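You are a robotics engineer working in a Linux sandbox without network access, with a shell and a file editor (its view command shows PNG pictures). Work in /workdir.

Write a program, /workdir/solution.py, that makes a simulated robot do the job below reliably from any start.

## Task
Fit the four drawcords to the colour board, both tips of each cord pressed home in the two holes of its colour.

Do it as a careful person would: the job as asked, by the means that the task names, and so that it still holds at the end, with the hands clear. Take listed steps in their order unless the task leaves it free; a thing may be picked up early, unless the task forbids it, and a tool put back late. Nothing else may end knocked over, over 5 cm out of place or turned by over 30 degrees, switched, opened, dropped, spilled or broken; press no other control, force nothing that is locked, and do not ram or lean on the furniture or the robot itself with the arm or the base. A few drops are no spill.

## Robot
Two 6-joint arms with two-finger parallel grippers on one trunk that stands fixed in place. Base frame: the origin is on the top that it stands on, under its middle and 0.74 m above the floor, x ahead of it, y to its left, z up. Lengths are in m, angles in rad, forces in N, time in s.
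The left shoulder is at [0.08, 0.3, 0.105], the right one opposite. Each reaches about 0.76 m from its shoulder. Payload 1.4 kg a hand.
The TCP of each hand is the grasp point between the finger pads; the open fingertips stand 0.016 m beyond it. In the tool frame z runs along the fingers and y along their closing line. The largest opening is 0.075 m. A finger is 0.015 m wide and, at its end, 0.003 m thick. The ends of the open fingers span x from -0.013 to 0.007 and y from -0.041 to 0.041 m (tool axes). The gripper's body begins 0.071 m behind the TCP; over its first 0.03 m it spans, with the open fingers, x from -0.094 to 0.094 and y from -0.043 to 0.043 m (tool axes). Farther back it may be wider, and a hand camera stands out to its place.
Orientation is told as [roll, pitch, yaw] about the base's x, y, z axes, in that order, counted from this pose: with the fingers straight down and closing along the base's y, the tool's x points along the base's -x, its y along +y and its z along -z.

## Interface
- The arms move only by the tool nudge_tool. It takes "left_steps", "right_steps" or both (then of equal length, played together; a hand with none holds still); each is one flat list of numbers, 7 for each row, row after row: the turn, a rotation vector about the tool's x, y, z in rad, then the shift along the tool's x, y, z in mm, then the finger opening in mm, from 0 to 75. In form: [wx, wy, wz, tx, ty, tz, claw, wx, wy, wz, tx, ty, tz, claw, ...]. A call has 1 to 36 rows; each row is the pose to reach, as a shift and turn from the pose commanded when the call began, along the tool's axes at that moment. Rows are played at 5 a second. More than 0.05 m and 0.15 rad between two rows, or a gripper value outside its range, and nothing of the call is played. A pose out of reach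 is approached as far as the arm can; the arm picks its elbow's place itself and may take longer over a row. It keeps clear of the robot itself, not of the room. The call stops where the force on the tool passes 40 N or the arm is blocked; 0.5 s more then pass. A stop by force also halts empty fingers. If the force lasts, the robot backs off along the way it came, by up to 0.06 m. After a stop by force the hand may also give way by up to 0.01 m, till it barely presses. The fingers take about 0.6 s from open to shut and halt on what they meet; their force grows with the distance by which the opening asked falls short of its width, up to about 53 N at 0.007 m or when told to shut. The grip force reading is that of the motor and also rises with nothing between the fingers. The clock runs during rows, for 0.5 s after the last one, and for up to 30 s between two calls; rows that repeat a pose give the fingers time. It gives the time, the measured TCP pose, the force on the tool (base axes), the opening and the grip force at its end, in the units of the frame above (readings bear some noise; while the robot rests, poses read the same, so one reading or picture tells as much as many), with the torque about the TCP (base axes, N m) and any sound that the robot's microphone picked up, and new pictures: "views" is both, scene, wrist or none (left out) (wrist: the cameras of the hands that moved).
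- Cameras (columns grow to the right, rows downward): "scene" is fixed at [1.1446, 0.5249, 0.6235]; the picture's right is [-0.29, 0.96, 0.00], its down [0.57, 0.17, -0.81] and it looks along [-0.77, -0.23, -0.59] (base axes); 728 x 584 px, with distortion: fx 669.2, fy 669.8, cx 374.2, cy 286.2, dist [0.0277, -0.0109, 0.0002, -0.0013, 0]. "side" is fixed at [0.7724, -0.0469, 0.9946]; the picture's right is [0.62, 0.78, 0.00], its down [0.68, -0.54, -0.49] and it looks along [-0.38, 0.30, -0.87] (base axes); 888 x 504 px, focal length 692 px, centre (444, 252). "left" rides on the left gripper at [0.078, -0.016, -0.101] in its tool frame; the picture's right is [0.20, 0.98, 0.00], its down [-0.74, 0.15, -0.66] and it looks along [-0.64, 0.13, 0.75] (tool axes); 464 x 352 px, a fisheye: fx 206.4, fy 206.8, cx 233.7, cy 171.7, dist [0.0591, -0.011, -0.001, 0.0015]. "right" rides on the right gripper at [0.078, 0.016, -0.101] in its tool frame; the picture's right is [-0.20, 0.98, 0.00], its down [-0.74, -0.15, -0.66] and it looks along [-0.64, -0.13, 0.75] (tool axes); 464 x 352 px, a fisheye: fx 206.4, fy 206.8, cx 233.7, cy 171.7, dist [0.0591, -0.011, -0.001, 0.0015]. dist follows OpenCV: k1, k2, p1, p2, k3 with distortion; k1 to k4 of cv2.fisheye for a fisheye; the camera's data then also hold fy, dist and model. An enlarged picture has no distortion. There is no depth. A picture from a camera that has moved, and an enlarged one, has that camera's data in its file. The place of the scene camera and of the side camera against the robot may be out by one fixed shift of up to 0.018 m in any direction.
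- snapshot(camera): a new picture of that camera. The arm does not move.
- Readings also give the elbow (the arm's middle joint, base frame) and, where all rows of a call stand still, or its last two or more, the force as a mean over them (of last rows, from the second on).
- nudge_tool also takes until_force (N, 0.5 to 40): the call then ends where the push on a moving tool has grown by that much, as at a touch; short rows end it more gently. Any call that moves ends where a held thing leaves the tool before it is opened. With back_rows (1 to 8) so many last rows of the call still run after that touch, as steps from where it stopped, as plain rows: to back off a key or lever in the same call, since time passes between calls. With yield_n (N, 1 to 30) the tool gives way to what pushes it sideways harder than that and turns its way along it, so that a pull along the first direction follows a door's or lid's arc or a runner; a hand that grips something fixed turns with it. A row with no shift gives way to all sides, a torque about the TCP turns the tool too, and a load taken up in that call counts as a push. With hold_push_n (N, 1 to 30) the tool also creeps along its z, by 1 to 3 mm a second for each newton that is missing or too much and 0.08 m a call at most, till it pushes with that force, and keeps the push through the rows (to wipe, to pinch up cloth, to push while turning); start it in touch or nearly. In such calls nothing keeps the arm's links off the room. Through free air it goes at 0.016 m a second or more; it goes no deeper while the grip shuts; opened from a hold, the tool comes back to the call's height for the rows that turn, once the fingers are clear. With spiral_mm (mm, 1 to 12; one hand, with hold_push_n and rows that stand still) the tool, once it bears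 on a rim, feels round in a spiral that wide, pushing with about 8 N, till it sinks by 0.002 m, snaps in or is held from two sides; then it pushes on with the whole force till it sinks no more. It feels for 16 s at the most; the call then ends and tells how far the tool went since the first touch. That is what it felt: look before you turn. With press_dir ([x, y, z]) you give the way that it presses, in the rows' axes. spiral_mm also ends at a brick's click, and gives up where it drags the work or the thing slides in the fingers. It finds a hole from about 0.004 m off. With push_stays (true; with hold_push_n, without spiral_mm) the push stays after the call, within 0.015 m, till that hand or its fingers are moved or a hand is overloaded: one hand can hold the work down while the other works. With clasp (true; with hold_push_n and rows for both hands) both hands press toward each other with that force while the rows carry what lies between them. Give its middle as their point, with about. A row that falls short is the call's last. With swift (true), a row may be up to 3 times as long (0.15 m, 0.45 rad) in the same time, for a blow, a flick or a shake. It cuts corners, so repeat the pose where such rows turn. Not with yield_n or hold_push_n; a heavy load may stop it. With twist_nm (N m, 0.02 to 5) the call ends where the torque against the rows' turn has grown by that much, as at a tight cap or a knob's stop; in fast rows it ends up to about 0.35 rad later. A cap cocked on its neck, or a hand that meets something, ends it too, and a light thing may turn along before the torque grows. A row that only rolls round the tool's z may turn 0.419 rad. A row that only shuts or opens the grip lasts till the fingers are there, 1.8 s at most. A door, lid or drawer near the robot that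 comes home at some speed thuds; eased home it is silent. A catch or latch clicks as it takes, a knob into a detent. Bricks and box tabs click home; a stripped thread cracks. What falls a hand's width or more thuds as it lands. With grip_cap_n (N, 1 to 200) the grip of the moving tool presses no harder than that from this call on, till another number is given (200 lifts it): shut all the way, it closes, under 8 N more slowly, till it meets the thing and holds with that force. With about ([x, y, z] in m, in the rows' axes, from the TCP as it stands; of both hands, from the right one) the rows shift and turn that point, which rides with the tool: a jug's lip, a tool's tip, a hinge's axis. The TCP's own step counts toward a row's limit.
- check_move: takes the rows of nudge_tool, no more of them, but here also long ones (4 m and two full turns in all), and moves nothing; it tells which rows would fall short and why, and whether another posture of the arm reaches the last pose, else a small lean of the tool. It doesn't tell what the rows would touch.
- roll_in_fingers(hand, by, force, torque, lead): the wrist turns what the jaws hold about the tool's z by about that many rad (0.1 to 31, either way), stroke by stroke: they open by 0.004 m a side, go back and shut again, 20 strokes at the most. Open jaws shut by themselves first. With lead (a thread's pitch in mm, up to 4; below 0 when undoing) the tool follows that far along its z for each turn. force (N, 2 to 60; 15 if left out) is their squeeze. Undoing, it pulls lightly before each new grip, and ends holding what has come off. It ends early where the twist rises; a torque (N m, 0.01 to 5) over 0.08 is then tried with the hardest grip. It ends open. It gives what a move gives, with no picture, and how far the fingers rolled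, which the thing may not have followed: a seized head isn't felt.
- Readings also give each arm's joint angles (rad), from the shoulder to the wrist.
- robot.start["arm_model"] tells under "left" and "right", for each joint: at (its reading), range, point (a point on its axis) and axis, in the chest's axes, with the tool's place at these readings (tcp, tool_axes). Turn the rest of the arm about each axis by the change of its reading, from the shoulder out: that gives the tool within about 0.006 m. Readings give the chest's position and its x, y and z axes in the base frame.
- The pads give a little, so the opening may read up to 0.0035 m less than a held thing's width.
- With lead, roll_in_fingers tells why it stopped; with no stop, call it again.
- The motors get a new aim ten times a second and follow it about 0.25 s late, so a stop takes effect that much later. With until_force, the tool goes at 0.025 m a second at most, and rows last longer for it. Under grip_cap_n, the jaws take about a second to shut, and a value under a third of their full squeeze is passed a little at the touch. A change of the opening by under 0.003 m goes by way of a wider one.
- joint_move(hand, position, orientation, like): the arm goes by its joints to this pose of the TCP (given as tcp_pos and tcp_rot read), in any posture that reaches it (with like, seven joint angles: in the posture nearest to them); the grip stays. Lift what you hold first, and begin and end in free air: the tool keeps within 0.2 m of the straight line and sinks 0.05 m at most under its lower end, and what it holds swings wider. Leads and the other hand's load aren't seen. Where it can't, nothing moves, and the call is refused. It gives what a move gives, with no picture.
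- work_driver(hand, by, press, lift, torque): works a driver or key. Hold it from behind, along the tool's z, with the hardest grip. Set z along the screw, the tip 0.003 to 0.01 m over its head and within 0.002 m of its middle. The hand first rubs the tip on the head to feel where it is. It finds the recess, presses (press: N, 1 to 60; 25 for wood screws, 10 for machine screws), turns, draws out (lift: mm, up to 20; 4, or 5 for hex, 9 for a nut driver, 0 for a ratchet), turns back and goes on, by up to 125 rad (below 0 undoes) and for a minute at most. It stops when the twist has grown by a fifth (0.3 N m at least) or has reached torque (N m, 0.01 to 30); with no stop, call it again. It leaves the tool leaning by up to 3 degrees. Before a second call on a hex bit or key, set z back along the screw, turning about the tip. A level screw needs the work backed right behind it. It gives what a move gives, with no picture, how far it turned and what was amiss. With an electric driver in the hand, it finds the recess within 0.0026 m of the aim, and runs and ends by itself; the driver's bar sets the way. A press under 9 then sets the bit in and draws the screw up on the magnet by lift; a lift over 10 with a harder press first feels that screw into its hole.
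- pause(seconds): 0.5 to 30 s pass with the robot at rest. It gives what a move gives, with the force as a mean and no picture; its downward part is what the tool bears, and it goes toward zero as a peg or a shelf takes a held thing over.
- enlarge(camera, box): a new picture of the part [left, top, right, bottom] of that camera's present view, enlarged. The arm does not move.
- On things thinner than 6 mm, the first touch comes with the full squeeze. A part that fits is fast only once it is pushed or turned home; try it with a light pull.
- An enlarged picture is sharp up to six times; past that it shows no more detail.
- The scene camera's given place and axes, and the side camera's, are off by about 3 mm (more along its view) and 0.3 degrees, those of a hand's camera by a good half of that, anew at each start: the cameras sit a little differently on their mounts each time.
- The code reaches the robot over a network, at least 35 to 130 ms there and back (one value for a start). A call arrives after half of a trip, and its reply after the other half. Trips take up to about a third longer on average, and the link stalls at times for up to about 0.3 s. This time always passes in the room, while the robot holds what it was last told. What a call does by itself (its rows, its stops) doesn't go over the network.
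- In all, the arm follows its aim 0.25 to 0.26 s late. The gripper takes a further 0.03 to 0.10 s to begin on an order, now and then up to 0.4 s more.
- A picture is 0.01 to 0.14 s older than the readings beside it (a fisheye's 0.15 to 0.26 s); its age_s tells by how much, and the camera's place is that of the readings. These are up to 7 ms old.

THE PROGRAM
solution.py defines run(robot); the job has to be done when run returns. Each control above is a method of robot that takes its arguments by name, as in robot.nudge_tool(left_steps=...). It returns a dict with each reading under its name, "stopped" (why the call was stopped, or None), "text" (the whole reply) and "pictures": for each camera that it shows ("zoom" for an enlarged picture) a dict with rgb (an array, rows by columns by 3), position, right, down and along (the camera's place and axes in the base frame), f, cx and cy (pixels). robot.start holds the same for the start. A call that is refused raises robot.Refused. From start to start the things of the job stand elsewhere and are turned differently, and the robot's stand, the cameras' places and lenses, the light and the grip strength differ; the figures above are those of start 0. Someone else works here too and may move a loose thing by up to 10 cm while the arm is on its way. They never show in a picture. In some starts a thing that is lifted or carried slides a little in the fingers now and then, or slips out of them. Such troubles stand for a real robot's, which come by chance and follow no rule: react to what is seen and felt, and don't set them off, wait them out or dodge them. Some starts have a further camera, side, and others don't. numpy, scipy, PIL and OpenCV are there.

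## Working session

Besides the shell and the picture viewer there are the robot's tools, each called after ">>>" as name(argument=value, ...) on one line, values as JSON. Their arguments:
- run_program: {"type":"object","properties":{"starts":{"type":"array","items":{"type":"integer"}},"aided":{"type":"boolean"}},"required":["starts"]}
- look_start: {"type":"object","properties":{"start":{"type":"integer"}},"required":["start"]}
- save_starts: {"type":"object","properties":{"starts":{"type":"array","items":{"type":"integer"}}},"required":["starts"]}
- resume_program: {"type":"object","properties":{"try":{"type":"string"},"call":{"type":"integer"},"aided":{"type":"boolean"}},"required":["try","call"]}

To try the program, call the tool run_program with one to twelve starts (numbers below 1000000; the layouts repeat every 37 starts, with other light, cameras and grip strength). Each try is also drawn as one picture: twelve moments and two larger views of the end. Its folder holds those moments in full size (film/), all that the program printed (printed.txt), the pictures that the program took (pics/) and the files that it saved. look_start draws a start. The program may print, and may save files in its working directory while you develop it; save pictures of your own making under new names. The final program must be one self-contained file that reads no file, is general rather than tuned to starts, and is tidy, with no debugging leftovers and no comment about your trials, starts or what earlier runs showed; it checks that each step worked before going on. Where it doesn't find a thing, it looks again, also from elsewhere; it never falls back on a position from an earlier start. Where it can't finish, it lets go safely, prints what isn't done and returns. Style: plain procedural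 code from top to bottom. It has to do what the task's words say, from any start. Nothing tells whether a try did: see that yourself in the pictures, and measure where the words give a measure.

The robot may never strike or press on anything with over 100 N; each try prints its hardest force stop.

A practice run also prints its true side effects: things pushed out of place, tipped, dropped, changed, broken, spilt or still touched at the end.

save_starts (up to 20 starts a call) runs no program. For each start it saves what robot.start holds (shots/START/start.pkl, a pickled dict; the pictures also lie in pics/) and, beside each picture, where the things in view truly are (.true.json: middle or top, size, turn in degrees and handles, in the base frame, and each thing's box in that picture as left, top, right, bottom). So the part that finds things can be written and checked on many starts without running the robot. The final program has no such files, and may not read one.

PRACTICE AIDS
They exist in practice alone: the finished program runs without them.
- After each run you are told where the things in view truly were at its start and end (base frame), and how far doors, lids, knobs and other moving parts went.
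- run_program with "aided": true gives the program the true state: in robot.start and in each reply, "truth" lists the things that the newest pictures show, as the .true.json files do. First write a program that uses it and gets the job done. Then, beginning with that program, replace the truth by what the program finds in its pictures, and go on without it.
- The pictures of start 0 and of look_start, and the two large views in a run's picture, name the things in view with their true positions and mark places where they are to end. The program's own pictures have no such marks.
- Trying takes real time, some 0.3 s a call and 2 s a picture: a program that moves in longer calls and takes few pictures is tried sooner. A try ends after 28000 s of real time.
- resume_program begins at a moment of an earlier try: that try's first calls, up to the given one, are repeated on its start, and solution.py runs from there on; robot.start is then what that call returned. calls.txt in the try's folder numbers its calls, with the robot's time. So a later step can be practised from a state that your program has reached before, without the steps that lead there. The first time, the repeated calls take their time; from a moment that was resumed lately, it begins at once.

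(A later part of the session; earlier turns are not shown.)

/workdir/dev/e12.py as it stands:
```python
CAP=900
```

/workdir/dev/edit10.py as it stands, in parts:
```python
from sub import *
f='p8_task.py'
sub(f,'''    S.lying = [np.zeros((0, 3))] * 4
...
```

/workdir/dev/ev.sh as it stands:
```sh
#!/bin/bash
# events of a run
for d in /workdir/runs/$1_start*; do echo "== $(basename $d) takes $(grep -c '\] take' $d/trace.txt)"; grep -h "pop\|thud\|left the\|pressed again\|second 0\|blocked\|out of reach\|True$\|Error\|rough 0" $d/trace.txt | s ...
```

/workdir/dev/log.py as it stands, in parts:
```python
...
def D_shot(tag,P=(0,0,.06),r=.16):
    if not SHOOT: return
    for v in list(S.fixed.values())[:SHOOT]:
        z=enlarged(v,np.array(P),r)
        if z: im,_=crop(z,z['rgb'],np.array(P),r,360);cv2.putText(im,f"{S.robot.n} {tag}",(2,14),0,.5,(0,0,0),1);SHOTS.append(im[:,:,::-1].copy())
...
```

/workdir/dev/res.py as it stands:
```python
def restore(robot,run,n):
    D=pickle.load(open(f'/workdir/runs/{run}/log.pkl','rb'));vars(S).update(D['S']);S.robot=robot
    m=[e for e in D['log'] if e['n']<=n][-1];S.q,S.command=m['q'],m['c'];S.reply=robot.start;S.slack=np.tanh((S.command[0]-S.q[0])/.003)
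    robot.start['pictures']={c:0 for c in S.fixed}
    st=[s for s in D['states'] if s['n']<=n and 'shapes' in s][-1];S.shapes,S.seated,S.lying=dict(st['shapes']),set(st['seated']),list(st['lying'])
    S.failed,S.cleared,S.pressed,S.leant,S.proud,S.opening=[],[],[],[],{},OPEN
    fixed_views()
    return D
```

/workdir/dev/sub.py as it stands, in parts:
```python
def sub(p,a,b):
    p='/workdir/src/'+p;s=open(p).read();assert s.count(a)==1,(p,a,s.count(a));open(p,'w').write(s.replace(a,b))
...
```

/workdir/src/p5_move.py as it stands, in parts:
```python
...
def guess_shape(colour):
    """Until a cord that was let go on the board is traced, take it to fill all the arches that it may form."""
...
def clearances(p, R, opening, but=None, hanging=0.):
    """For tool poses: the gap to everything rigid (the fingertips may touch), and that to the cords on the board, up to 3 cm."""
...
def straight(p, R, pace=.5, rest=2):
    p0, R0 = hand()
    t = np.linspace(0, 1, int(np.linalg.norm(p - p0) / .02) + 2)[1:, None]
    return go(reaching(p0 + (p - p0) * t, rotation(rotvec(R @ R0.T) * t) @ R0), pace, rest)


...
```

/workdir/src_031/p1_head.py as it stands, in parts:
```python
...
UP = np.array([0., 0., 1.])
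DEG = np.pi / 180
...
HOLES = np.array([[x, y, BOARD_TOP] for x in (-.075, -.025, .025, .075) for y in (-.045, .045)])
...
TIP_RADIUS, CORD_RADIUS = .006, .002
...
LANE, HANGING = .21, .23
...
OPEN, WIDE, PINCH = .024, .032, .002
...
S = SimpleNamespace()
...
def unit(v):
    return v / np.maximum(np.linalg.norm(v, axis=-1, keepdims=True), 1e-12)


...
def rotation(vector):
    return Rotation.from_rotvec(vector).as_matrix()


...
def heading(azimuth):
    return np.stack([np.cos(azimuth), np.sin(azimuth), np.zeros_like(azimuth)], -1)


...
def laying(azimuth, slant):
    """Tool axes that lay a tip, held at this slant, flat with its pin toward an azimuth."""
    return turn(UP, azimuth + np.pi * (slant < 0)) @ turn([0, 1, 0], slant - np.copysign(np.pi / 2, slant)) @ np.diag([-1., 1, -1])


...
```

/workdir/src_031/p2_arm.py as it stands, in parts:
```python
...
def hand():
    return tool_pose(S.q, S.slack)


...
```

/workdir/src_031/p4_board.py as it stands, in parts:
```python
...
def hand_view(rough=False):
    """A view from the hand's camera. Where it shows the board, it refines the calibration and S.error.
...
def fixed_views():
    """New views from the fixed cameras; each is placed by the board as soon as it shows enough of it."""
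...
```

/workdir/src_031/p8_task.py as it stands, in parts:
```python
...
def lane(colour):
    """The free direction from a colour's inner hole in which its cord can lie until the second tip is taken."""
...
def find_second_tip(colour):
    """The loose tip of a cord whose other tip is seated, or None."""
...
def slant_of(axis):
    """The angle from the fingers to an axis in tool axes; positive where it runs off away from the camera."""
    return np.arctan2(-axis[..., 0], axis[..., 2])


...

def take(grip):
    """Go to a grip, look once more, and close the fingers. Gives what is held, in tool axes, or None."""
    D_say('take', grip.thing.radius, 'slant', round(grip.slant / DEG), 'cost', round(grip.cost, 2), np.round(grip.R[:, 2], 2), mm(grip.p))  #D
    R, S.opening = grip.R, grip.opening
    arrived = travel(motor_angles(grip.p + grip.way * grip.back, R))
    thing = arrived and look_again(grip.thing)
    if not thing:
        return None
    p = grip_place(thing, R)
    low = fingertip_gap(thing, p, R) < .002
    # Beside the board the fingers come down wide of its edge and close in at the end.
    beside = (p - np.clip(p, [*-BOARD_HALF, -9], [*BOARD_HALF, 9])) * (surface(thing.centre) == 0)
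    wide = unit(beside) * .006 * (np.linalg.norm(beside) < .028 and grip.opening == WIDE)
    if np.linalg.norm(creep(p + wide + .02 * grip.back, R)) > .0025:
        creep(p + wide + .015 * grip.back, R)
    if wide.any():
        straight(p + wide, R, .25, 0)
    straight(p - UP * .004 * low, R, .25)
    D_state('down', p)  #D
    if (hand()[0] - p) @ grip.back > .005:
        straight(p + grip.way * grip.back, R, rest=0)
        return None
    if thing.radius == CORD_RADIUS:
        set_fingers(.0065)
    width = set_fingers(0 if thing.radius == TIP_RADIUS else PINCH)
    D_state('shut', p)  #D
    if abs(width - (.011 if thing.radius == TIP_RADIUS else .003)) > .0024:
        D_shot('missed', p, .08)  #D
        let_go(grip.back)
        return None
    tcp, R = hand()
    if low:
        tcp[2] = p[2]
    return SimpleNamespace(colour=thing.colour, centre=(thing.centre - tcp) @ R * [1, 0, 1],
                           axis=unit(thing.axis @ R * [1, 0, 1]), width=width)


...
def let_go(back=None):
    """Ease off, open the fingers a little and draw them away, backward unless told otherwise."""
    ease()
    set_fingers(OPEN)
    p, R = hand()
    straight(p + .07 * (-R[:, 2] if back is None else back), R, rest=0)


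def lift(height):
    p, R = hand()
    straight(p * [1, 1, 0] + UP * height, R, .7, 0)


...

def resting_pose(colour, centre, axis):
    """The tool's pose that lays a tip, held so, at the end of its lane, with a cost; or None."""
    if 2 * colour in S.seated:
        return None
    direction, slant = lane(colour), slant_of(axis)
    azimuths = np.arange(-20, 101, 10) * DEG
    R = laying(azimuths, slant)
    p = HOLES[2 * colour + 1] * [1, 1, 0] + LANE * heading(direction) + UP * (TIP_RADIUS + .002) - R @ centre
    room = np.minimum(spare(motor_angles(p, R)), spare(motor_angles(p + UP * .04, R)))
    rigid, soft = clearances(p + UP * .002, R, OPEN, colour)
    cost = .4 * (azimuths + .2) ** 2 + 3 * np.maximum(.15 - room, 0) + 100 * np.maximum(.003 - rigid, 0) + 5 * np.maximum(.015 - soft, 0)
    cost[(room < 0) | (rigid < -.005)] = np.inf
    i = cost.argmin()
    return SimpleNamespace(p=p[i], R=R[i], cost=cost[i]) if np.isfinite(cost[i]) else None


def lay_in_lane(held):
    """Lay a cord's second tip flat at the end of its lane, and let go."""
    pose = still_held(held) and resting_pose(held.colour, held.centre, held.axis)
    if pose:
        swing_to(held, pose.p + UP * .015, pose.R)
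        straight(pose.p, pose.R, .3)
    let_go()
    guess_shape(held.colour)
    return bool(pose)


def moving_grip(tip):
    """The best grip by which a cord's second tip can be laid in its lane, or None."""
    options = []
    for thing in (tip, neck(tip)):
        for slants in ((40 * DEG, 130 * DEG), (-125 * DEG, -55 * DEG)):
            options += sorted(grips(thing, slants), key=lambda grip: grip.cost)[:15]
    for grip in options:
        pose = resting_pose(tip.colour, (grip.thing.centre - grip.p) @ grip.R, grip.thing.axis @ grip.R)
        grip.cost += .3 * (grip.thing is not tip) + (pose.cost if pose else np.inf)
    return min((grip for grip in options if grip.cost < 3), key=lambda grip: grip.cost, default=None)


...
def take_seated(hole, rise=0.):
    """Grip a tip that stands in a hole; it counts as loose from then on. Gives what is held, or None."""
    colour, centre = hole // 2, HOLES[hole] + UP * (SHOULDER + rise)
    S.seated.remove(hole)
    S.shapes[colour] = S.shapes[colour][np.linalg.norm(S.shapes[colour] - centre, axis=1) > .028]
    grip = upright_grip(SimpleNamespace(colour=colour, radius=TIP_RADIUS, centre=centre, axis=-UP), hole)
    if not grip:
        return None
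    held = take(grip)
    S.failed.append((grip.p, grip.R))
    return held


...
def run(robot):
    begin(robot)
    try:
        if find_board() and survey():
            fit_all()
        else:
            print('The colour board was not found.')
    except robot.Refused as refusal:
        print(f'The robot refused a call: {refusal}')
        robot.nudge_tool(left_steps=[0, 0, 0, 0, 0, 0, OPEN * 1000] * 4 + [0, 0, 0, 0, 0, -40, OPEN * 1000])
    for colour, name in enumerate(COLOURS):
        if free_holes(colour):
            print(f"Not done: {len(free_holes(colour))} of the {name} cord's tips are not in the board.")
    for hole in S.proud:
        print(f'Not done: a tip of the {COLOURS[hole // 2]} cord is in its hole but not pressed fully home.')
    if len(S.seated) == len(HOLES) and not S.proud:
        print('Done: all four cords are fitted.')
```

```bash
cd /workdir; grep -n "\] shut\|\] down\|\] take" runs/031_start167/trace.txt | sed -n 22,48p | cut -c1-130; echo; grep -h -A3 "take 0.002" runs/02[45]_*/trace.txt runs/031_*/trace.txt | grep "shut" | awk '{print $NF}' | sort | uniq -c
```

```text
86:[285 434s] take 0.006 slant 15 cost 0.83 [ 0.17 -0.26 -0.95] [20.5, 99.3, 32.2]
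90:[300 462s] take 0.006 slant 24 cost 0.43 [-0.07 -0.25 -0.97] [11.3, 101.9, 31.7]
92:[308 480s] down [-0.3, 0.9, -1.1] F [2.1, 2.4, -0.6] open 0.0316
93:[309 482s] shut [3.8, -1.2, 2.1] F [1.2, 2.1, 0.1] open 0.0115
113:[356 548s] take 0.002 slant -72 cost 0.13 [ 0.24 -0.09 -0.97] [-37.7, -11.3, 127.5]
114:[360 560s] down [-0.3, -1.2, 0.2] F [-0.1, -0.8, 1.2] open 0.0326
119:[365 567s] shut [-0.3, -1.4, -2.0] F [0.0, -0.9, -0.1] open 0.0037
126:[395 598s] take 0.002 slant 120 cost 0.7 [-0.15  0.48 -0.87] [-302.9, -18.4, 16.4]
127:[400 609s] down [1.0, -0.8, 0.1] F [2.5, -1.2, 4.4] open 0.0322
132:[405 616s] shut [-0.6, 1.8, 1.9] F [-0.7, 1.0, 0.1] open 0.0034
139:[425 646s] take 0.002 slant -65 cost 0.71 [-0.22  0.36 -0.91] [-334.7, -67.1, 16.7]
140:[430 657s] down [-0.0, -1.5, 0.2] F [3.3, -2.2, 5.1] open 0.0318
141:[432 660s] shut [-0.7, -1.2, 0.4] F [3.1, -1.9, 5.5] open 0.0107
147:[448 674s] take 0.002 slant -65 cost 0.74 [-0.12  0.41 -0.91] [-335.3, -68.3, 16.7]
148:[452 683s] down [0.1, -0.2, -0.1] F [3.0, -1.8, 5.9] open 0.0316
149:[454 691s] shut [-0.8, 0.9, 0.2] F [2.0, -2.1, 5.5] open 0.0109
155:[470 705s] take 0.002 slant -65 cost 0.88 [-0.15  0.39 -0.91] [-334.4, -86.6, 16.7]
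156:[476 717s] down [0.2, -0.2, -0.2] F [5.6, -3.6, 5.7] open 0.0318
157:[478 725s] shut [0.2, 0.3, -0.1] F [4.0, -3.0, 5.0] open 0.011
163:[494 739s] take 0.006 slant 109 cost 0.05 [-0.13  0.32 -0.94] [-285.0, -67.6, 16.8]
165:[500 748s] down [-0.1, -0.0, -1.2] F [1.7, -0.6, 5.6] open 0.0239
166:[501 749s] shut [-0.2, 0.3, -0.9] F [2.9, -0.6, 6.1] open 0.011
171:[521 777s] take 0.006 slant 41 cost 0.26 [-0.47 -0.61 -0.64] [-184.3, 58.2, 14.7]
173:[527 787s] down [-0.8, 1.1, -1.7] F [-1.0, 1.4, 5.7] open 0.0242
174:[528 788s] shut [-1.5, 0.9, -1.7] F [-0.4, 0.7, 4.7] open 0.0106
184:[559 842s] take 0.002 slant 41 cost 0.78 [ 0.52  0.38 -0.77] [-37.4, 86.8, 49.6]
186:[567 859s] down [0.1, 0.5, -0.7] F [-1.7, 2.5, -0.3] open 0.0316

      1 0.0022
      1 0.0024
      2 0.0025
      1 0.0028
      2 0.0029
      1 0.003
      8 0.0031
      5 0.0032
      2 0.0033
      5 0.0034
      4 0.0035
      7 0.0036
      2 0.0037
      1 0.0107
      1 0.0109
      1 0.011
```

```bash
cd /workdir/dev; cat > edit12.py <<'E'
from sub import *
f='p8_task.py'
sub(f,"    straight(p - UP * .004 * low, R, .25)\n","    straight(p - UP * .004 * low, R, .12 if low else .25)\n")
sub(f,"""    return SimpleNamespace(colour=thing.colour, centre=(thing.centre - tcp) @ R * [1, 0, 1],
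                           axis=unit(thing.axis @ R * [1, 0, 1]), width=width)
""","""    return in_hand(thing, tcp, R, width)
""")
sub(f,"def take(grip):",'''def in_hand(thing, p, R, width=None):
    """A thing as it is held by a grip at this pose, in tool axes."""
    return SimpleNamespace(colour=thing.colour, radius=thing.radius, width=width,
                           centre=(thing.centre - p) @ R * [1, 0, 1], axis=unit(thing.axis @ R * [1, 0, 1]))


def take(grip):''')
sub(f,"Gives what is held, in tool axes, or None.","Gives what is held, or None.")
sub(f,'''def resting_pose(colour, centre, axis):
    """The tool's pose that lays a tip, held so, at the end of its lane, with a cost; or None."""
    if 2 * colour in S.seated:
        return None
    direction, slant = lane(colour), slant_of(axis)
    azimuths = np.arange(-20, 101, 10) * DEG
    R = laying(azimuths, slant)
    p = HOLES[2 * colour + 1] * [1, 1, 0] + LANE * heading(direction) + UP * (TIP_RADIUS + .002) - R @ centre
''','''def resting_pose(held):
    """The tool's pose that lays a tip, held so or by its neck, at the end of its lane, with a cost; or None."""
    colour, distance = held.colour, LANE - .015 * (held.radius == CORD_RADIUS)
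    if 2 * colour in S.seated:
        return None
    azimuths = np.arange(-20, 101, 10) * DEG
    R = laying(azimuths, slant_of(held.axis))
    p = HOLES[2 * colour + 1] * [1, 1, 0] + distance * heading(lane(colour)) + UP * (TIP_RADIUS + .002) - R @ held.centre
''')
sub(f,"resting_pose(held.colour, held.centre, held.axis)","resting_pose(held)")
sub(f,"resting_pose(tip.colour, (grip.thing.centre - grip.p) @ grip.R, grip.thing.axis @ grip.R)","resting_pose(in_hand(grip.thing, grip.p, grip.R))")
sub(f,'''        straight(pose.p, pose.R, .3)
    let_go()
''','''        straight(pose.p, pose.R, .3)
    let_go()
    shed_cord()
''')
sub(f,"def lift(height):",'''def shed_cord():
    """Point the fingers down as far as there is room, so that a cord that hangs over one of them slides off."""
    p, R = hand()
    axes = rotation(np.cross(R[:, 2], -UP) * np.linspace(.2, 1, 5)[:, None]) @ R
    clear = np.cumprod(clearances(np.tile(p, (5, 1)), axes, OPEN)[0] > .008).sum()
    if clear:
        straight(p, axes[clear - 1], .7)


def lift(height):''')
E
python3 edit12.py; cd ..; cat > dev/e15.py <<'E'
exec(open('/workdir/dev/res.py').read())
def _run(robot):
    D=restore(robot,'031_start179',144);S.cur=3
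    P=np.array([.14,.17,.05])
    def shot(t):
        fixed_views();D_shot(t,P,.13)
        v=hand_view();SHOTS.append(cv2.resize(v['rgb'][:,56:408,::-1],(360,360)))
    S.opening=PINCH
    let_go();shot('back');print(hand())
    shed_cord();shot('shed');print(hand())
    guess_shape(3);print(find_second_tip(3).centre)
E
dev/build.sh noside 1 dev/e15.py
```

```text
(no output)
```

>>> resume_program(try="031_start179", call=144, aided=true)

```text
start 179: the program ran to its end; ended at 225 s after 21 calls; force stops 0; side effects: none; picture: runs/033_start179/film.png
truly, at the start (base frame, m): green drawcord middle [0.511, 0.464, 0.003]; green cord tip middle [0.58, 0.413, 0.006], turned 75.0 degrees; green cord tip middle [0.592, 0.454, 0.006], turned 75.0 degrees; red drawcord middle [0.185, 0.178, 0.003]; red cord tip middle [0.215, 0.1, 0.006], turned 36.0 degrees; red cord tip middle [0.249, 0.125, 0.006], turned 36.0 degrees; blue drawcord middle [0.513, 0.551, 0.003]; blue cord tip middle [0.59, 0.518, 0.006], turned 81.0 degrees; blue cord tip middle [0.597, 0.559, 0.006], turned 81.0 degrees; orange drawcord middle [0.432, 0.202, 0.003]; orange cord tip middle [0.472, 0.17, 0.006], turned 21.0 degrees; orange cord tip middle [0.511, 0.185, 0.006], turned 22.0 degrees; stock carton middle [0.272, 0.675, 0.06], turned 41.0 degrees; mailer right front ear middle [0.107, -0.21, 0.002], turned to -0.0 degrees (shut 90.0, open 0.0); mailer right inner wall middle [0.098, -0.1, 0.002], turned to 0.0 degrees (shut 90.0, open 0.0); mailer right wall top middle [0.076, -0.122, 0.002], turned to 0.0 degrees (shut 90.0, open 0.0)
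truly, at the end (base frame, m): green drawcord middle [0.511, 0.464, 0.003]; green cord tip middle [0.58, 0.413, 0.006], turned 75.0 degrees; green cord tip middle [0.592, 0.454, 0.006], turned 75.0 degrees; red drawcord middle [0.185, 0.178, 0.003]; red cord tip middle [0.215, 0.1, 0.006], turned 36.0 degrees; red cord tip middle [0.249, 0.125, 0.006], turned 36.0 degrees; blue drawcord middle [0.513, 0.551, 0.003]; blue cord tip middle [0.59, 0.518, 0.006], turned 81.0 degrees; blue cord tip middle [0.597, 0.559, 0.006], turned 81.0 degrees; orange drawcord middle [0.391, 0.492, 0.026]; orange cord tip middle [0.458, 0.426, 0.03], turned -11.0 degrees; orange cord tip middle [0.4, 0.559, 0.011], turned -30.0 degrees; stock carton middle [0.272, 0.675, 0.06], turned 41.0 degrees; mailer right front ear middle [0.107, -0.21, 0.002], turned to -0.0 degrees (shut 90.0, open 0.0); mailer right inner wall middle [0.098, -0.1, 0.002], turned to 0.0 degrees (shut 90.0, open 0.0); mailer right wall top middle [0.076, -0.122, 0.002], turned to 0.0 degrees (shut 90.0, open 0.0)
truly, parts that move: mailer right front ear turns from 90 (shut) to 0 (open) degrees: -0 at the start, -0 to -0 on the way, -0 at the end; mailer right inner wall turns from 90 (shut) to 0 (open) degrees: 0 at the start, 0 to 0 on the way, 0 at the end; mailer right wall top turns from 90 (shut) to 0 (open) degrees: 0 at the start, 0 to 0 on the way, 0 at the end
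(array([0.1295, 0.1856, 0.0786]), array([[ 0.445 ,  0.8434,  0.301 ],
       [ 0.7584, -0.5337,  0.3742],
       [ 0.4762,  0.0618, -0.8771]]))
(array([0.1293, 0.1834, 0.0809]), array([[ 0.5188,  0.8548,  0.0152],
       [ 0.8547, -0.519 ,  0.0097],
       [ 0.0162,  0.0079, -0.9998]]))
[0.1281 0.179  0.0106]
calls 21 pictures 14 cpu 6 no side [7]
```

View /workdir/runs/033_start179/shots0.jpg

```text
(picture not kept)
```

```bash
cd /workdir; cat runs/033_start179/trace.txt
```

```text
[21 224s] shapes {3: (145, [51, 54, 5], [136, 210, 117])}
[21 224s] second 1 o[128, 179, 11] az12 tilt55 p[0.95 0.76 0.88 0.8 ] b0.01 e[-1, -3, 0]/54 
```

```bash
cd /workdir; python3 - <<'E'
import sys;sys.path.insert(0,'dev')
from sub import *
sub('p8_task.py',"""    except robot.Refused as refusal:
        print(f'The robot refused a call: {refusal}')
""","""    except robot.Refused as refusal:
        print(f'The robot refused a call: {refusal}')
""")
E
dev/build.sh mix 1 dev/e12.py; cp -r src src_034
```

```text
(no output)
```

>>> run_program(starts=[217,169,172,174,181,182,184,204,187,188], aided=true)

```text
start 217: the program ran to its end; ended at 813 s after 514 calls; force stops 0; side effects: none; picture: runs/034_start217/film.png
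truly, at the start (base frame, m): green drawcord middle [0.481, 0.531, 0.003]; green cord tip middle [0.526, 0.461, 0.006], turned 47.0 degrees; green cord tip middle [0.555, 0.492, 0.006], turned 47.0 degrees; red drawcord middle [0.198, 0.203, 0.003]; red cord tip middle [0.26, 0.147, 0.006], turned 63.0 degrees; red cord tip middle [0.279, 0.185, 0.006], turned 63.0 degrees; blue drawcord middle [0.667, 0.469, 0.003]; blue cord tip middle [0.701, 0.392, 0.006], turned 38.0 degrees; blue cord tip middle [0.734, 0.418, 0.006], turned 38.0 degrees; orange drawcord middle [0.382, 0.176, 0.003]; orange cord tip middle [0.454, 0.134, 0.006], turned 75.0 degrees; orange cord tip middle [0.465, 0.175, 0.006], turned 75.0 degrees; stock carton middle [0.272, 0.675, 0.06], turned 41.0 degrees; mailer right front ear middle [0.107, -0.21, 0.002], turned to -0.0 degrees (shut 90.0, open 0.0); mailer right inner wall middle [0.098, -0.1, 0.002], turned to 0.0 degrees (shut 90.0, open 0.0); mailer right wall top middle [0.076, -0.122, 0.002], turned to 0.0 degrees (shut 90.0, open 0.0)
truly, at the end (base frame, m): green drawcord middle [0.373, 0.294, 0.103]; green cord tip middle [0.352, 0.32, 0.029], turned -25.0 degrees; green cord tip middle [0.416, 0.256, 0.029], turned 97.0 degrees; red drawcord middle [0.42, 0.327, 0.098]; red cord tip middle [0.451, 0.291, 0.029], turned -70.0 degrees; red cord tip middle [0.388, 0.355, 0.029], turned -25.0 degrees; blue drawcord middle [0.445, 0.365, 0.105]; blue cord tip middle [0.423, 0.391, 0.029], turned -20.0 degrees; blue cord tip middle [0.486, 0.327, 0.029], turned 116.0 degrees; orange drawcord middle [0.49, 0.386, 0.092]; orange cord tip middle [0.522, 0.363, 0.029], turned 106.0 degrees; orange cord tip middle [0.458, 0.426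, 0.029], turned -10.0 degrees; mailer right front ear middle [0.107, -0.21, 0.002], turned to -0.0 degrees (shut 90.0, open 0.0); label middle [0.168, 0.023, 0.075], turned 45.0 degrees; label feeder middle [0.141, 0.05, 0.038], turned 45.0 degrees; mailer right inner wall middle [0.098, -0.1, 0.002], turned to 0.0 degrees (shut 90.0, open 0.0)
truly, parts that move: mailer right front ear turns from 90 (shut) to 0 (open) degrees: -0 at the start, -0 to -0 on the way, -0 at the end; mailer right inner wall turns from 90 (shut) to 0 (open) degrees: 0 at the start, 0 to 0 on the way, 0 at the end; mailer right wall top turns from 90 (shut) to 0 (open) degrees: 0 at the start, 0 to 0 on the way, 0 at the end; mailer front wall turns from 90 (shut) to 0 (open) degrees: 0 at the start, 0 to 0 on the way, 0 at the end
Done: all four cords are fitted.
calls 514 pictures 209 cpu 87 no side [0, 1, 2, 3, 4, 5, 6, 7]

start 169: the program ran to its end; ended at 793 s after 555 calls; force stops 0; side effects: none; picture: runs/034_start169/film.png
truly, at the start (base frame, m): green drawcord middle [0.544, 0.527, 0.003]; green cord tip middle [0.575, 0.449, 0.006], turned 36.0 degrees; green cord tip middle [0.609, 0.474, 0.006], turned 36.0 degrees; red drawcord middle [0.35, 0.094, 0.003]; red cord tip middle [0.357, 0.011, 0.006], turned 19.0 degrees; red cord tip middle [0.397, 0.024, 0.006], turned 19.0 degrees; blue drawcord middle [0.596, 0.368, 0.003]; blue cord tip middle [0.663, 0.312, 0.006], turned 79.0 degrees; blue cord tip middle [0.671, 0.353, 0.006], turned 79.0 degrees; orange drawcord middle [0.371, 0.214, 0.003]; orange cord tip middle [0.429, 0.162, 0.006], turned 53.0 degrees; orange cord tip middle [0.455, 0.195, 0.006], turned 53.0 degrees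; stock carton middle [0.272, 0.675, 0.06], turned 41.0 degrees; mailer right front ear middle [0.107, -0.21, 0.002], turned to -0.0 degrees (shut 90.0, open 0.0); mailer right inner wall middle [0.098, -0.1, 0.002], turned to 0.0 degrees (shut 90.0, open 0.0); mailer right wall top middle [0.076, -0.122, 0.002], turned to 0.0 degrees (shut 90.0, open 0.0)
truly, at the end (base frame, m): green drawcord middle [0.369, 0.293, 0.102]; green cord tip middle [0.352, 0.32, 0.029], turned -25.0 degrees; green cord tip middle [0.416, 0.257, 0.029], turned 98.0 degrees; red drawcord middle [0.408, 0.327, 0.104]; red cord tip middle [0.388, 0.355, 0.029], turned -25.0 degrees; red cord tip middle [0.451, 0.291, 0.029], turned 107.0 degrees; blue drawcord middle [0.448, 0.36, 0.102]; blue cord tip middle [0.423, 0.391, 0.029], turned -16.0 degrees; blue cord tip middle [0.487, 0.327, 0.029], turned 158.0 degrees; orange drawcord middle [0.479, 0.407, 0.104]; orange cord tip middle [0.458, 0.426, 0.029], turned -10.0 degrees; orange cord tip middle [0.521, 0.362, 0.029], turned -33.0 degrees; mailer right front ear middle [0.107, -0.21, 0.002], turned to -0.0 degrees (shut 90.0, open 0.0); label middle [0.168, 0.023, 0.075], turned 45.0 degrees; label feeder middle [0.141, 0.05, 0.038], turned 45.0 degrees; mailer right inner wall middle [0.098, -0.1, 0.002], turned to 0.0 degrees (shut 90.0, open 0.0)
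truly, parts that move: mailer right front ear turns from 90 (shut) to 0 (open) degrees: -0 at the start, -0 to -0 on the way, -0 at the end; mailer right inner wall turns from 90 (shut) to 0 (open) degrees: 0 at the start, 0 to 0 on the way, 0 at the end; mailer right wall top turns from 90 (shut) to 0 (open) degrees: 0 at the start, 0 to 0 on the way, 0 at the end; mailer front wall turns from 90 (shut) to 0 (open) degrees: 0 at the start, 0 to 0 on the way, 0 at the end
Done: all four cords are fitted.
calls 555 pictures 256 cpu 95 side [0, 1, 2, 3, 4, 5, 6, 7]

start 172: the program ran to its end; ended at 1480 s after 861 calls; force stops 0; side effects: none; picture: runs/034_start172/film.png
truly, at the start (base frame, m): green drawcord middle [0.592, 0.375, 0.003]; green cord tip middle [0.651, 0.313, 0.006], turned 66.0 degrees; green cord tip middle [0.669, 0.351, 0.006], turned 66.0 degrees; red drawcord middle [0.171, 0.203, 0.003]; red cord tip middle [0.237, 0.147, 0.006], turned 62.0 degrees; red cord tip middle [0.25, 0.188, 0.006], turned 63.0 degrees; blue drawcord middle [0.672, 0.393, 0.003]; blue cord tip middle [0.702, 0.313, 0.006], turned 43.0 degrees; blue cord tip middle [0.733, 0.341, 0.006], turned 43.0 degrees; orange drawcord middle [0.266, 0.191, 0.003]; orange cord tip middle [0.329, 0.135, 0.006], turned 64.0 degrees; orange cord tip middle [0.348, 0.173, 0.006], turned 64.0 degrees; mailer right front ear middle [0.107, -0.21, 0.002], turned to -0.0 degrees (shut 90.0, open 0.0); label middle [0.168, 0.023, 0.075], turned 45.0 degrees; label feeder middle [0.141, 0.05, 0.038], turned 45.0 degrees; mailer right inner wall middle [0.098, -0.1, 0.002], turned to 0.0 degrees (shut 90.0, open 0.0)
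truly, at the end (base frame, m): green drawcord middle [0.408, 0.305, 0.085]; green cord tip middle [0.416, 0.256, 0.029], turned -72.0 degrees; green cord tip middle [0.352, 0.32, 0.029], turned -38.0 degrees; red drawcord middle [0.414, 0.331, 0.106]; red cord tip middle [0.387, 0.355, 0.029], turned -26.0 degrees; red cord tip middle [0.451, 0.291, 0.029], turned 131.0 degrees; blue drawcord middle [0.45, 0.363, 0.097]; blue cord tip middle [0.424, 0.391, 0.029], turned -20.0 degrees; blue cord tip middle [0.486, 0.327, 0.029], turned 110.0 degrees; orange drawcord middle [0.484, 0.404, 0.105]; orange cord tip middle [0.458, 0.426, 0.029], turned -16.0 degrees; orange cord tip middle [0.522, 0.362, 0.029], turned 176.0 degrees; mailer right front ear middle [0.107, -0.21, 0.002], turned to -0.0 degrees (shut 90.0, open 0.0); label middle [0.168, 0.023, 0.075], turned 45.0 degrees; label feeder middle [0.141, 0.05, 0.038], turned 45.0 degrees; mailer right inner wall middle [0.098, -0.1, 0.002], turned to 0.0 degrees (shut 90.0, open 0.0)
truly, parts that move: mailer right front ear turns from 90 (shut) to 0 (open) degrees: -0 at the start, -0 to -0 on the way, -0 at the end; mailer right inner wall turns from 90 (shut) to 0 (open) degrees: 0 at the start, 0 to 0 on the way, 0 at the end; mailer right wall top turns from 90 (shut) to 0 (open) degrees: 0 at the start, 0 to 0 on the way, 0 at the end; mailer front wall turns from 90 (shut) to 0 (open) degrees: 0 at the start, 0 to 0 on the way, 0 at the end
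Done: all four cords are fitted.
calls 861 pictures 357 cpu 170 no side [0, 1, 2, 3, 4, 5, 6, 7]

start 174: the program ran to its end; ended at 951 s after 599 calls; force stops 0; side effects: none; picture: runs/034_start174/film.png
truly, at the start (base frame, m): green drawcord middle [0.525, 0.49, 0.003]; green cord tip middle [0.581, 0.428, 0.006], turned 57.0 degrees; green cord tip middle [0.604, 0.464, 0.006], turned 57.0 degrees; red drawcord middle [0.307, 0.079, 0.003]; red cord tip middle [0.346, 0.005, 0.006], turned 42.0 degrees; red cord tip middle [0.377, 0.033, 0.006], turned 42.0 degrees; blue drawcord middle [0.647, 0.421, 0.003]; blue cord tip middle [0.69, 0.346, 0.006], turned 69.0 degrees; blue cord tip middle [0.705, 0.385, 0.006], turned 69.0 degrees; orange drawcord middle [0.319, 0.251, 0.003]; orange cord tip middle [0.318, 0.168, 0.006], turned 13.0 degrees; orange cord tip middle [0.359, 0.177, 0.006], turned 13.0 degrees; mailer right front ear middle [0.107, -0.21, 0.002], turned to -0.0 degrees (shut 90.0, open 0.0); label middle [0.168, 0.023, 0.075], turned 45.0 degrees; label feeder middle [0.141, 0.05, 0.038], turned 45.0 degrees; mailer right inner wall middle [0.098, -0.1, 0.002], turned to 0.0 degrees (shut 90.0, open 0.0)
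truly, at the end (base frame, m): green drawcord middle [0.388, 0.289, 0.099]; green cord tip middle [0.416, 0.256, 0.029], turned -65.0 degrees; green cord tip middle [0.352, 0.32, 0.029], turned -30.0 degrees; red drawcord middle [0.407, 0.329, 0.105]; red cord tip middle [0.387, 0.355, 0.029], turned -25.0 degrees; red cord tip middle [0.451, 0.292, 0.029], turned 130.0 degrees; blue drawcord middle [0.477, 0.384, 0.08]; blue cord tip middle [0.486, 0.327, 0.029], turned -69.0 degrees; blue cord tip middle [0.423, 0.391, 0.029], turned 153.0 degrees; orange drawcord middle [0.49, 0.411, 0.105]; orange cord tip middle [0.458, 0.426, 0.029], turned -14.0 degrees; orange cord tip middle [0.522, 0.362, 0.029], turned -18.0 degrees; mailer right front ear middle [0.107, -0.21, 0.002], turned to -0.0 degrees (shut 90.0, open 0.0); label middle [0.168, 0.023, 0.075], turned 45.0 degrees; label feeder middle [0.141, 0.05, 0.038], turned 45.0 degrees; mailer right inner wall middle [0.098, -0.1, 0.002], turned to 0.0 degrees (shut 90.0, open 0.0)
truly, parts that move: mailer right front ear turns from 90 (shut) to 0 (open) degrees: -0 at the start, -0 to -0 on the way, -0 at the end; mailer right inner wall turns from 90 (shut) to 0 (open) degrees: 0 at the start, 0 to 0 on the way, 0 at the end; mailer right wall top turns from 90 (shut) to 0 (open) degrees: 0 at the start, 0 to 0 on the way, 0 at the end; mailer front wall turns from 90 (shut) to 0 (open) degrees: 0 at the start, 0 to 0 on the way, 0 at the end
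Done: all four cords are fitted.
calls 599 pictures 289 cpu 124 no side [0, 1, 2, 3, 4, 5, 6, 7]

start 181: the program ran to its end; ended at 989 s after 584 calls; force stops 0; side effects: none; picture: runs/034_start181/film.png
truly, at the start (base frame, m): green drawcord middle [0.58, 0.373, 0.003]; green cord tip middle [0.619, 0.295, 0.006], turned 51.0 degrees; green cord tip middle [0.645, 0.328, 0.006], turned 51.0 degrees; red drawcord middle [0.184, 0.167, 0.003]; red cord tip middle [0.244, 0.109, 0.006], turned 61.0 degrees; red cord tip middle [0.264, 0.145, 0.006], turned 61.0 degrees; blue drawcord middle [0.564, 0.516, 0.003]; blue cord tip middle [0.636, 0.473, 0.006], turned 73.0 degrees; blue cord tip middle [0.648, 0.513, 0.006], turned 73.0 degrees; orange drawcord middle [0.341, 0.114, 0.003]; orange cord tip middle [0.413, 0.071, 0.006], turned 75.0 degrees; orange cord tip middle [0.424, 0.112, 0.006], turned 75.0 degrees; stock carton middle [0.272, 0.675, 0.06], turned 41.0 degrees; mailer right front ear middle [0.107, -0.21, 0.002], turned to -0.0 degrees (shut 90.0, open 0.0); mailer right inner wall middle [0.098, -0.1, 0.002], turned to 0.0 degrees (shut 90.0, open 0.0); mailer right wall top middle [0.076, -0.122, 0.002], turned to 0.0 degrees (shut 90.0, open 0.0)
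truly, at the end (base frame, m): green drawcord middle [0.398, 0.306, 0.096]; green cord tip middle [0.416, 0.256, 0.029], turned -40.0 degrees; green cord tip middle [0.352, 0.319, 0.029], turned -10.0 degrees; red drawcord middle [0.415, 0.321, 0.097]; red cord tip middle [0.451, 0.291, 0.029], turned -52.0 degrees; red cord tip middle [0.387, 0.355, 0.029], turned -24.0 degrees; blue drawcord middle [0.452, 0.344, 0.088]; blue cord tip middle [0.487, 0.327, 0.029], turned 98.0 degrees; blue cord tip middle [0.423, 0.391, 0.029], turned -15.0 degrees; orange drawcord middle [0.487, 0.38, 0.087]; orange cord tip middle [0.522, 0.363, 0.029], turned 106.0 degrees; orange cord tip middle [0.458, 0.426, 0.029], turned -9.0 degrees; mailer right front ear middle [0.107, -0.21, 0.002], turned to -0.0 degrees (shut 90.0, open 0.0); label middle [0.168, 0.023, 0.075], turned 45.0 degrees; label feeder middle [0.141, 0.05, 0.038], turned 45.0 degrees; mailer right inner wall middle [0.098, -0.1, 0.002], turned to 0.0 degrees (shut 90.0, open 0.0)
truly, parts that move: mailer right front ear turns from 90 (shut) to 0 (open) degrees: -0 at the start, -0 to -0 on the way, -0 at the end; mailer right inner wall turns from 90 (shut) to 0 (open) degrees: 0 at the start, 0 to 0 on the way, 0 at the end; mailer right wall top turns from 90 (shut) to 0 (open) degrees: 0 at the start, 0 to 0 on the way, 0 at the end; mailer front wall turns from 90 (shut) to 0 (open) degrees: 0 at the start, 0 to 0 on the way, 0 at the end
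Done: all four cords are fitted.
calls 584 pictures 258 cpu 111 no side [0, 1, 2, 3, 4, 5, 6, 7]

start 182: the program ran to its end; ended at 926 s after 570 calls; force stops 0; side effects: none; picture: runs/034_start182/film.png
truly, at the start (base frame, m): green drawcord middle [0.563, 0.413, 0.003]; green cord tip middle [0.614, 0.342, 0.006], turned 63.0 degrees; green cord tip middle [0.632, 0.38, 0.006], turned 63.0 degrees; red drawcord middle [0.364, 0.127, 0.003]; red cord tip middle [0.384, 0.059, 0.006], turned 9.0 degrees; red cord tip middle [0.426, 0.065, 0.006], turned 9.0 degrees; blue drawcord middle [0.676, 0.444, 0.003]; blue cord tip middle [0.723, 0.375, 0.006], turned 49.0 degrees; blue cord tip middle [0.751, 0.407, 0.006], turned 49.0 degrees; orange drawcord middle [0.329, 0.254, 0.003]; orange cord tip middle [0.347, 0.181, 0.006], turned 13.0 degrees; orange cord tip middle [0.388, 0.189, 0.006], turned 12.0 degrees; mailer right front ear middle [0.107, -0.21, 0.002], turned to -0.0 degrees (shut 90.0, open 0.0); label middle [0.168, 0.023, 0.075], turned 45.0 degrees; label feeder middle [0.141, 0.05, 0.038], turned 45.0 degrees; mailer right inner wall middle [0.098, -0.1, 0.002], turned to 0.0 degrees (shut 90.0, open 0.0)
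truly, at the end (base frame, m): green drawcord middle [0.396, 0.311, 0.09]; green cord tip middle [0.416, 0.256, 0.029], turned -80.0 degrees; green cord tip middle [0.352, 0.319, 0.029], turned -30.0 degrees; red drawcord middle [0.433, 0.319, 0.101]; red cord tip middle [0.451, 0.291, 0.029], turned 150.0 degrees; red cord tip middle [0.387, 0.355, 0.029], turned -25.0 degrees; blue drawcord middle [0.452, 0.345, 0.091]; blue cord tip middle [0.487, 0.327, 0.029], turned 82.0 degrees; blue cord tip middle [0.423, 0.391, 0.029], turned -15.0 degrees; orange drawcord middle [0.485, 0.41, 0.104]; orange cord tip middle [0.458, 0.426, 0.029], turned -8.0 degrees; orange cord tip middle [0.522, 0.363, 0.029], turned -171.0 degrees; mailer right front ear middle [0.107, -0.21, 0.002], turned to -0.0 degrees (shut 90.0, open 0.0); label middle [0.168, 0.023, 0.075], turned 45.0 degrees; label feeder middle [0.141, 0.05, 0.038], turned 45.0 degrees; mailer right inner wall middle [0.098, -0.1, 0.002], turned to 0.0 degrees (shut 90.0, open 0.0)
truly, parts that move: mailer right front ear turns from 90 (shut) to 0 (open) degrees: -0 at the start, -0 to -0 on the way, -0 at the end; mailer right inner wall turns from 90 (shut) to 0 (open) degrees: 0 at the start, 0 to 0 on the way, 0 at the end; mailer right wall top turns from 90 (shut) to 0 (open) degrees: 0 at the start, 0 to 0 on the way, 0 at the end; mailer front wall turns from 90 (shut) to 0 (open) degrees: 0 at the start, 0 to 0 on the way, 0 at the end
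Done: all four cords are fitted.
calls 570 pictures 234 cpu 101 no side [0, 1, 2, 3, 4, 5, 6, 7]

start 184: the program ran to its end; ended at 956 s after 595 calls; force stops 0; side effects: none; picture: runs/034_start184/film.png
truly, at the start (base frame, m): green drawcord middle [0.596, 0.336, 0.003]; green cord tip middle [0.621, 0.252, 0.006], turned 50.0 degrees; green cord tip middle [0.649, 0.284, 0.006], turned 50.0 degrees; red drawcord middle [0.182, 0.19, 0.003]; red cord tip middle [0.254, 0.147, 0.006], turned 74.0 degrees; red cord tip middle [0.266, 0.188, 0.006], turned 74.0 degrees; blue drawcord middle [0.709, 0.454, 0.003]; blue cord tip middle [0.739, 0.376, 0.006], turned 35.0 degrees; blue cord tip middle [0.773, 0.4, 0.006], turned 35.0 degrees; orange drawcord middle [0.44, 0.205, 0.003]; orange cord tip middle [0.498, 0.186, 0.006], turned 52.0 degrees; orange cord tip middle [0.524, 0.219, 0.006], turned 53.0 degrees; mailer right front ear middle [0.107, -0.21, 0.002], turned to -0.0 degrees (shut 90.0, open 0.0); label middle [0.168, 0.023, 0.075], turned 45.0 degrees; label feeder middle [0.141, 0.05, 0.038], turned 45.0 degrees; mailer right inner wall middle [0.098, -0.1, 0.002], turned to 0.0 degrees (shut 90.0, open 0.0)
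truly, at the end (base frame, m): green drawcord middle [0.363, 0.27, 0.076]; green cord tip middle [0.352, 0.32, 0.029], turned -26.0 degrees; green cord tip middle [0.416, 0.256, 0.029], turned 64.0 degrees; red drawcord middle [0.424, 0.317, 0.087]; red cord tip middle [0.451, 0.292, 0.03], turned 84.0 degrees; red cord tip middle [0.388, 0.355, 0.029], turned -24.0 degrees; blue drawcord middle [0.458, 0.362, 0.099]; blue cord tip middle [0.486, 0.327, 0.029], turned -58.0 degrees; blue cord tip middle [0.423, 0.391, 0.029], turned -20.0 degrees; orange drawcord middle [0.497, 0.421, 0.094]; orange cord tip middle [0.458, 0.426, 0.029], turned -9.0 degrees; orange cord tip middle [0.522, 0.362, 0.029], turned 160.0 degrees; mailer right front ear middle [0.107, -0.21, 0.002], turned to -0.0 degrees (shut 90.0, open 0.0); label middle [0.168, 0.023, 0.075], turned 45.0 degrees; label feeder middle [0.141, 0.05, 0.038], turned 45.0 degrees; mailer right inner wall middle [0.098, -0.1, 0.002], turned to 0.0 degrees (shut 90.0, open 0.0)
truly, parts that move: mailer right front ear turns from 90 (shut) to 0 (open) degrees: -0 at the start, -0 to -0 on the way, -0 at the end; mailer right inner wall turns from 90 (shut) to 0 (open) degrees: 0 at the start, 0 to 0 on the way, 0 at the end; mailer right wall top turns from 90 (shut) to 0 (open) degrees: 0 at the start, 0 to 0 on the way, 0 at the end
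Done: all four cords are fitted.
calls 595 pictures 266 cpu 121 no side [0, 1, 2, 3, 4, 5, 6, 7]

start 204: the program ran to its end; ended at 797 s after 500 calls; force stops 0; side effects: none; picture: runs/034_start204/film.png
truly, at the start (base frame, m): green drawcord middle [0.599, 0.448, 0.003]; green cord tip middle [0.621, 0.368, 0.006], turned 29.0 degrees; green cord tip middle [0.658, 0.388, 0.006], turned 29.0 degrees; red drawcord middle [0.206, 0.11, 0.003]; red cord tip middle [0.269, 0.052, 0.006], turned 71.0 degrees; red cord tip middle [0.283, 0.092, 0.006], turned 71.0 degrees; blue drawcord middle [0.646, 0.54, 0.003]; blue cord tip middle [0.65, 0.457, 0.006], turned 17.0 degrees; blue cord tip middle [0.691, 0.469, 0.006], turned 17.0 degrees; orange drawcord middle [0.385, 0.198, 0.003]; orange cord tip middle [0.454, 0.151, 0.006], turned 71.0 degrees; orange cord tip middle [0.468, 0.191, 0.006], turned 71.0 degrees; stock carton middle [0.269, 0.675, 0.06], turned 41.0 degrees; mailer right front ear middle [0.107, -0.21, 0.002], turned to -0.0 degrees (shut 90.0, open 0.0); mailer right inner wall middle [0.098, -0.1, 0.002], turned to 0.0 degrees (shut 90.0, open 0.0); mailer right wall top middle [0.076, -0.122, 0.002], turned to 0.0 degrees (shut 90.0, open 0.0)
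truly, at the end (base frame, m): green drawcord middle [0.378, 0.294, 0.105]; green cord tip middle [0.352, 0.32, 0.029], turned -20.0 degrees; green cord tip middle [0.416, 0.256, 0.029], turned 113.0 degrees; red drawcord middle [0.407, 0.319, 0.102]; red cord tip middle [0.387, 0.355, 0.029], turned -25.0 degrees; red cord tip middle [0.451, 0.291, 0.029], turned 134.0 degrees; blue drawcord middle [0.441, 0.361, 0.104]; blue cord tip middle [0.423, 0.391, 0.029], turned -15.0 degrees; blue cord tip middle [0.486, 0.327, 0.029], turned 117.0 degrees; orange drawcord middle [0.476, 0.383, 0.102]; orange cord tip middle [0.458, 0.426, 0.029], turned -10.0 degrees; orange cord tip middle [0.522, 0.362, 0.029], turned -31.0 degrees; mailer right front ear middle [0.107, -0.21, 0.002], turned to -0.0 degrees (shut 90.0, open 0.0); label middle [0.168, 0.023, 0.075], turned 45.0 degrees; label feeder middle [0.141, 0.05, 0.038], turned 45.0 degrees; mailer right inner wall middle [0.098, -0.1, 0.002], turned to 0.0 degrees (shut 90.0, open 0.0)
truly, parts that move: mailer right front ear turns from 90 (shut) to 0 (open) degrees: -0 at the start, -0 to -0 on the way, -0 at the end; mailer right inner wall turns from 90 (shut) to 0 (open) degrees: 0 at the start, 0 to 0 on the way, 0 at the end; mailer right wall top turns from 90 (shut) to 0 (open) degrees: 0 at the start, 0 to 0 on the way, 0 at the end; mailer front wall turns from 90 (shut) to 0 (open) degrees: 0 at the start, 0 to 0 on the way, 0 at the end
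Done: all four cords are fitted.
calls 500 pictures 209 cpu 90 no side [0, 1, 2, 3, 4, 5, 6, 7]

start 187: the program ran to its end; ended at 692 s after 459 calls; force stops 0; side effects: none; picture: runs/034_start187/film.png
truly, at the start (base frame, m): green drawcord middle [0.515, 0.487, 0.003]; green cord tip middle [0.573, 0.427, 0.006], turned 59.0 degrees; green cord tip middle [0.595, 0.463, 0.006], turned 59.0 degrees; red drawcord middle [0.305, 0.107, 0.003]; red cord tip middle [0.351, 0.037, 0.006], turned 49.0 degrees; red cord tip middle [0.379, 0.069, 0.006], turned 48.0 degrees; blue drawcord middle [0.635, 0.483, 0.003]; blue cord tip middle [0.705, 0.438, 0.006], turned 73.0 degrees; blue cord tip middle [0.718, 0.478, 0.006], turned 73.0 degrees; orange drawcord middle [0.375, 0.182, 0.003]; orange cord tip middle [0.452, 0.151, 0.006], turned 83.0 degrees; orange cord tip middle [0.457, 0.193, 0.006], turned 83.0 degrees; stock carton middle [0.272, 0.675, 0.06], turned 41.0 degrees; mailer right front ear middle [0.107, -0.21, 0.002], turned to -0.0 degrees (shut 90.0, open 0.0); mailer right inner wall middle [0.098, -0.1, 0.002], turned to 0.0 degrees (shut 90.0, open 0.0); mailer right wall top middle [0.076, -0.122, 0.002], turned to 0.0 degrees (shut 90.0, open 0.0)
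truly, at the end (base frame, m): green drawcord middle [0.368, 0.29, 0.102]; green cord tip middle [0.352, 0.32, 0.029], turned -20.0 degrees; green cord tip middle [0.416, 0.256, 0.029], turned 95.0 degrees; red drawcord middle [0.406, 0.327, 0.103]; red cord tip middle [0.388, 0.355, 0.029], turned -25.0 degrees; red cord tip middle [0.451, 0.291, 0.029], turned 106.0 degrees; blue drawcord middle [0.447, 0.367, 0.1]; blue cord tip middle [0.423, 0.391, 0.029], turned -15.0 degrees; blue cord tip middle [0.487, 0.327, 0.03], turned 103.0 degrees; orange drawcord middle [0.473, 0.395, 0.103]; orange cord tip middle [0.458, 0.426, 0.029], turned -10.0 degrees; orange cord tip middle [0.521, 0.362, 0.029], turned 137.0 degrees; mailer right front ear middle [0.107, -0.21, 0.002], turned to -0.0 degrees (shut 90.0, open 0.0); label middle [0.168, 0.023, 0.075], turned 45.0 degrees; label feeder middle [0.141, 0.05, 0.038], turned 45.0 degrees; mailer right inner wall middle [0.098, -0.1, 0.002], turned to 0.0 degrees (shut 90.0, open 0.0)
truly, parts that move: mailer right front ear turns from 90 (shut) to 0 (open) degrees: -0 at the start, -0 to -0 on the way, -0 at the end; mailer right inner wall turns from 90 (shut) to 0 (open) degrees: 0 at the start, 0 to 0 on the way, 0 at the end; mailer right wall top turns from 90 (shut) to 0 (open) degrees: 0 at the start, 0 to 0 on the way, 0 at the end; mailer front wall turns from 90 (shut) to 0 (open) degrees: 0 at the start, 0 to 0 on the way, 0 at the end
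Done: all four cords are fitted.
calls 459 pictures 186 cpu 73 no side [0, 1, 2, 3, 4, 5, 6, 7]

start 188: the program ran to its end; ended at 937 s after 628 calls; force stops 0; side effects: none; picture: runs/034_start188/film.png
truly, at the start (base frame, m): green drawcord middle [0.586, 0.329, 0.003]; green cord tip middle [0.613, 0.251, 0.006], turned 70.0 degrees; green cord tip middle [0.627, 0.29, 0.006], turned 70.0 degrees; red drawcord middle [0.251, 0.115, 0.003]; red cord tip middle [0.302, 0.048, 0.006], turned 52.0 degrees; red cord tip middle [0.328, 0.082, 0.006], turned 52.0 degrees; blue drawcord middle [0.643, 0.47, 0.003]; blue cord tip middle [0.654, 0.387, 0.006], turned 22.0 degrees; blue cord tip middle [0.693, 0.403, 0.006], turned 22.0 degrees; orange drawcord middle [0.421, 0.182, 0.003]; orange cord tip middle [0.465, 0.116, 0.006], turned 39.0 degrees; orange cord tip middle [0.498, 0.142, 0.006], turned 39.0 degrees; mailer right front ear middle [0.107, -0.21, 0.002], turned to -0.0 degrees (shut 90.0, open 0.0); label middle [0.168, 0.023, 0.075], turned 45.0 degrees; label feeder middle [0.141, 0.05, 0.038], turned 45.0 degrees; mailer right inner wall middle [0.098, -0.1, 0.002], turned to 0.0 degrees (shut 90.0, open 0.0)
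truly, at the end (base frame, m): green drawcord middle [0.366, 0.267, 0.079]; green cord tip middle [0.352, 0.32, 0.029], turned -21.0 degrees; green cord tip middle [0.416, 0.256, 0.03], turned 112.0 degrees; red drawcord middle [0.42, 0.314, 0.096]; red cord tip middle [0.452, 0.292, 0.03], turned 113.0 degrees; red cord tip middle [0.387, 0.355, 0.029], turned -26.0 degrees; blue drawcord middle [0.455, 0.346, 0.092]; blue cord tip middle [0.487, 0.327, 0.029], turned 117.0 degrees; blue cord tip middle [0.423, 0.39, 0.029], turned -20.0 degrees; orange drawcord middle [0.48, 0.406, 0.105]; orange cord tip middle [0.458, 0.426, 0.029], turned -10.0 degrees; orange cord tip middle [0.522, 0.362, 0.029], turned -19.0 degrees; mailer right front ear middle [0.107, -0.21, 0.002], turned to -0.0 degrees (shut 90.0, open 0.0); label middle [0.168, 0.023, 0.075], turned 45.0 degrees; mailer right inner wall middle [0.098, -0.1, 0.002], turned to 0.0 degrees (shut 90.0, open 0.0); label feeder middle [0.141, 0.05, 0.038], turned 45.0 degrees
truly, parts that move: mailer right front ear turns from 90 (shut) to 0 (open) degrees: -0 at the start, -0 to -0 on the way, -0 at the end; mailer right inner wall turns from 90 (shut) to 0 (open) degrees: 0 at the start, 0 to 0 on the way, 0 at the end; mailer right wall top turns from 90 (shut) to 0 (open) degrees: 0 at the start, 0 to 0 on the way, 0 at the end; mailer front wall turns from 90 (shut) to 0 (open) degrees: 0 at the start, 0 to 0 on the way, 0 at the end
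Done: all four cords are fitted.
calls 628 pictures 299 cpu 117 side [0, 1, 2, 3, 4, 5, 6, 7]
```

```bash
cd /workdir; dev/ev.sh 034 | awk '!/left the tool/ || !seen[$2]++' | cut -c1-100
```

```text
== 034_start169 takes 11
   ! 333 464.2 row 1 the held thing left the tool
== 034_start172 takes 23
   ! 540 863.1 None ['heard: pop']
   ! 609 996.3 None ['heard: pop']
   ! 696 1166.6 None ['heard: pop']
   ! 763 1300.3 None ['heard: pop']
== 034_start174 takes 17
   ! 163 276.4 row 2 the held thing left the tool
[405 635s] pressed again [-1.4, 1.3, -12.1] F [0.9, 0.2, 13.8]
== 034_start181 takes 15
   ! 465 769.4 None ['heard: pop']
[570 964s] pressed again [-2.4, -2.1, -14.4] F [2.1, 0.8, 10.9]
== 034_start182 takes 14
   ! 166 266.7 row 3 the held thing left the tool
   ! 172 281.8 row 1 the held thing left the tool
   ! 500 809.3 None ['heard: pop']
== 034_start184 takes 16
   ! 111 177.5 row 13 the held thing left the tool
== 034_start187 takes 9
== 034_start188 takes 14
== 034_start204 takes 11
== 034_start217 takes 11
```

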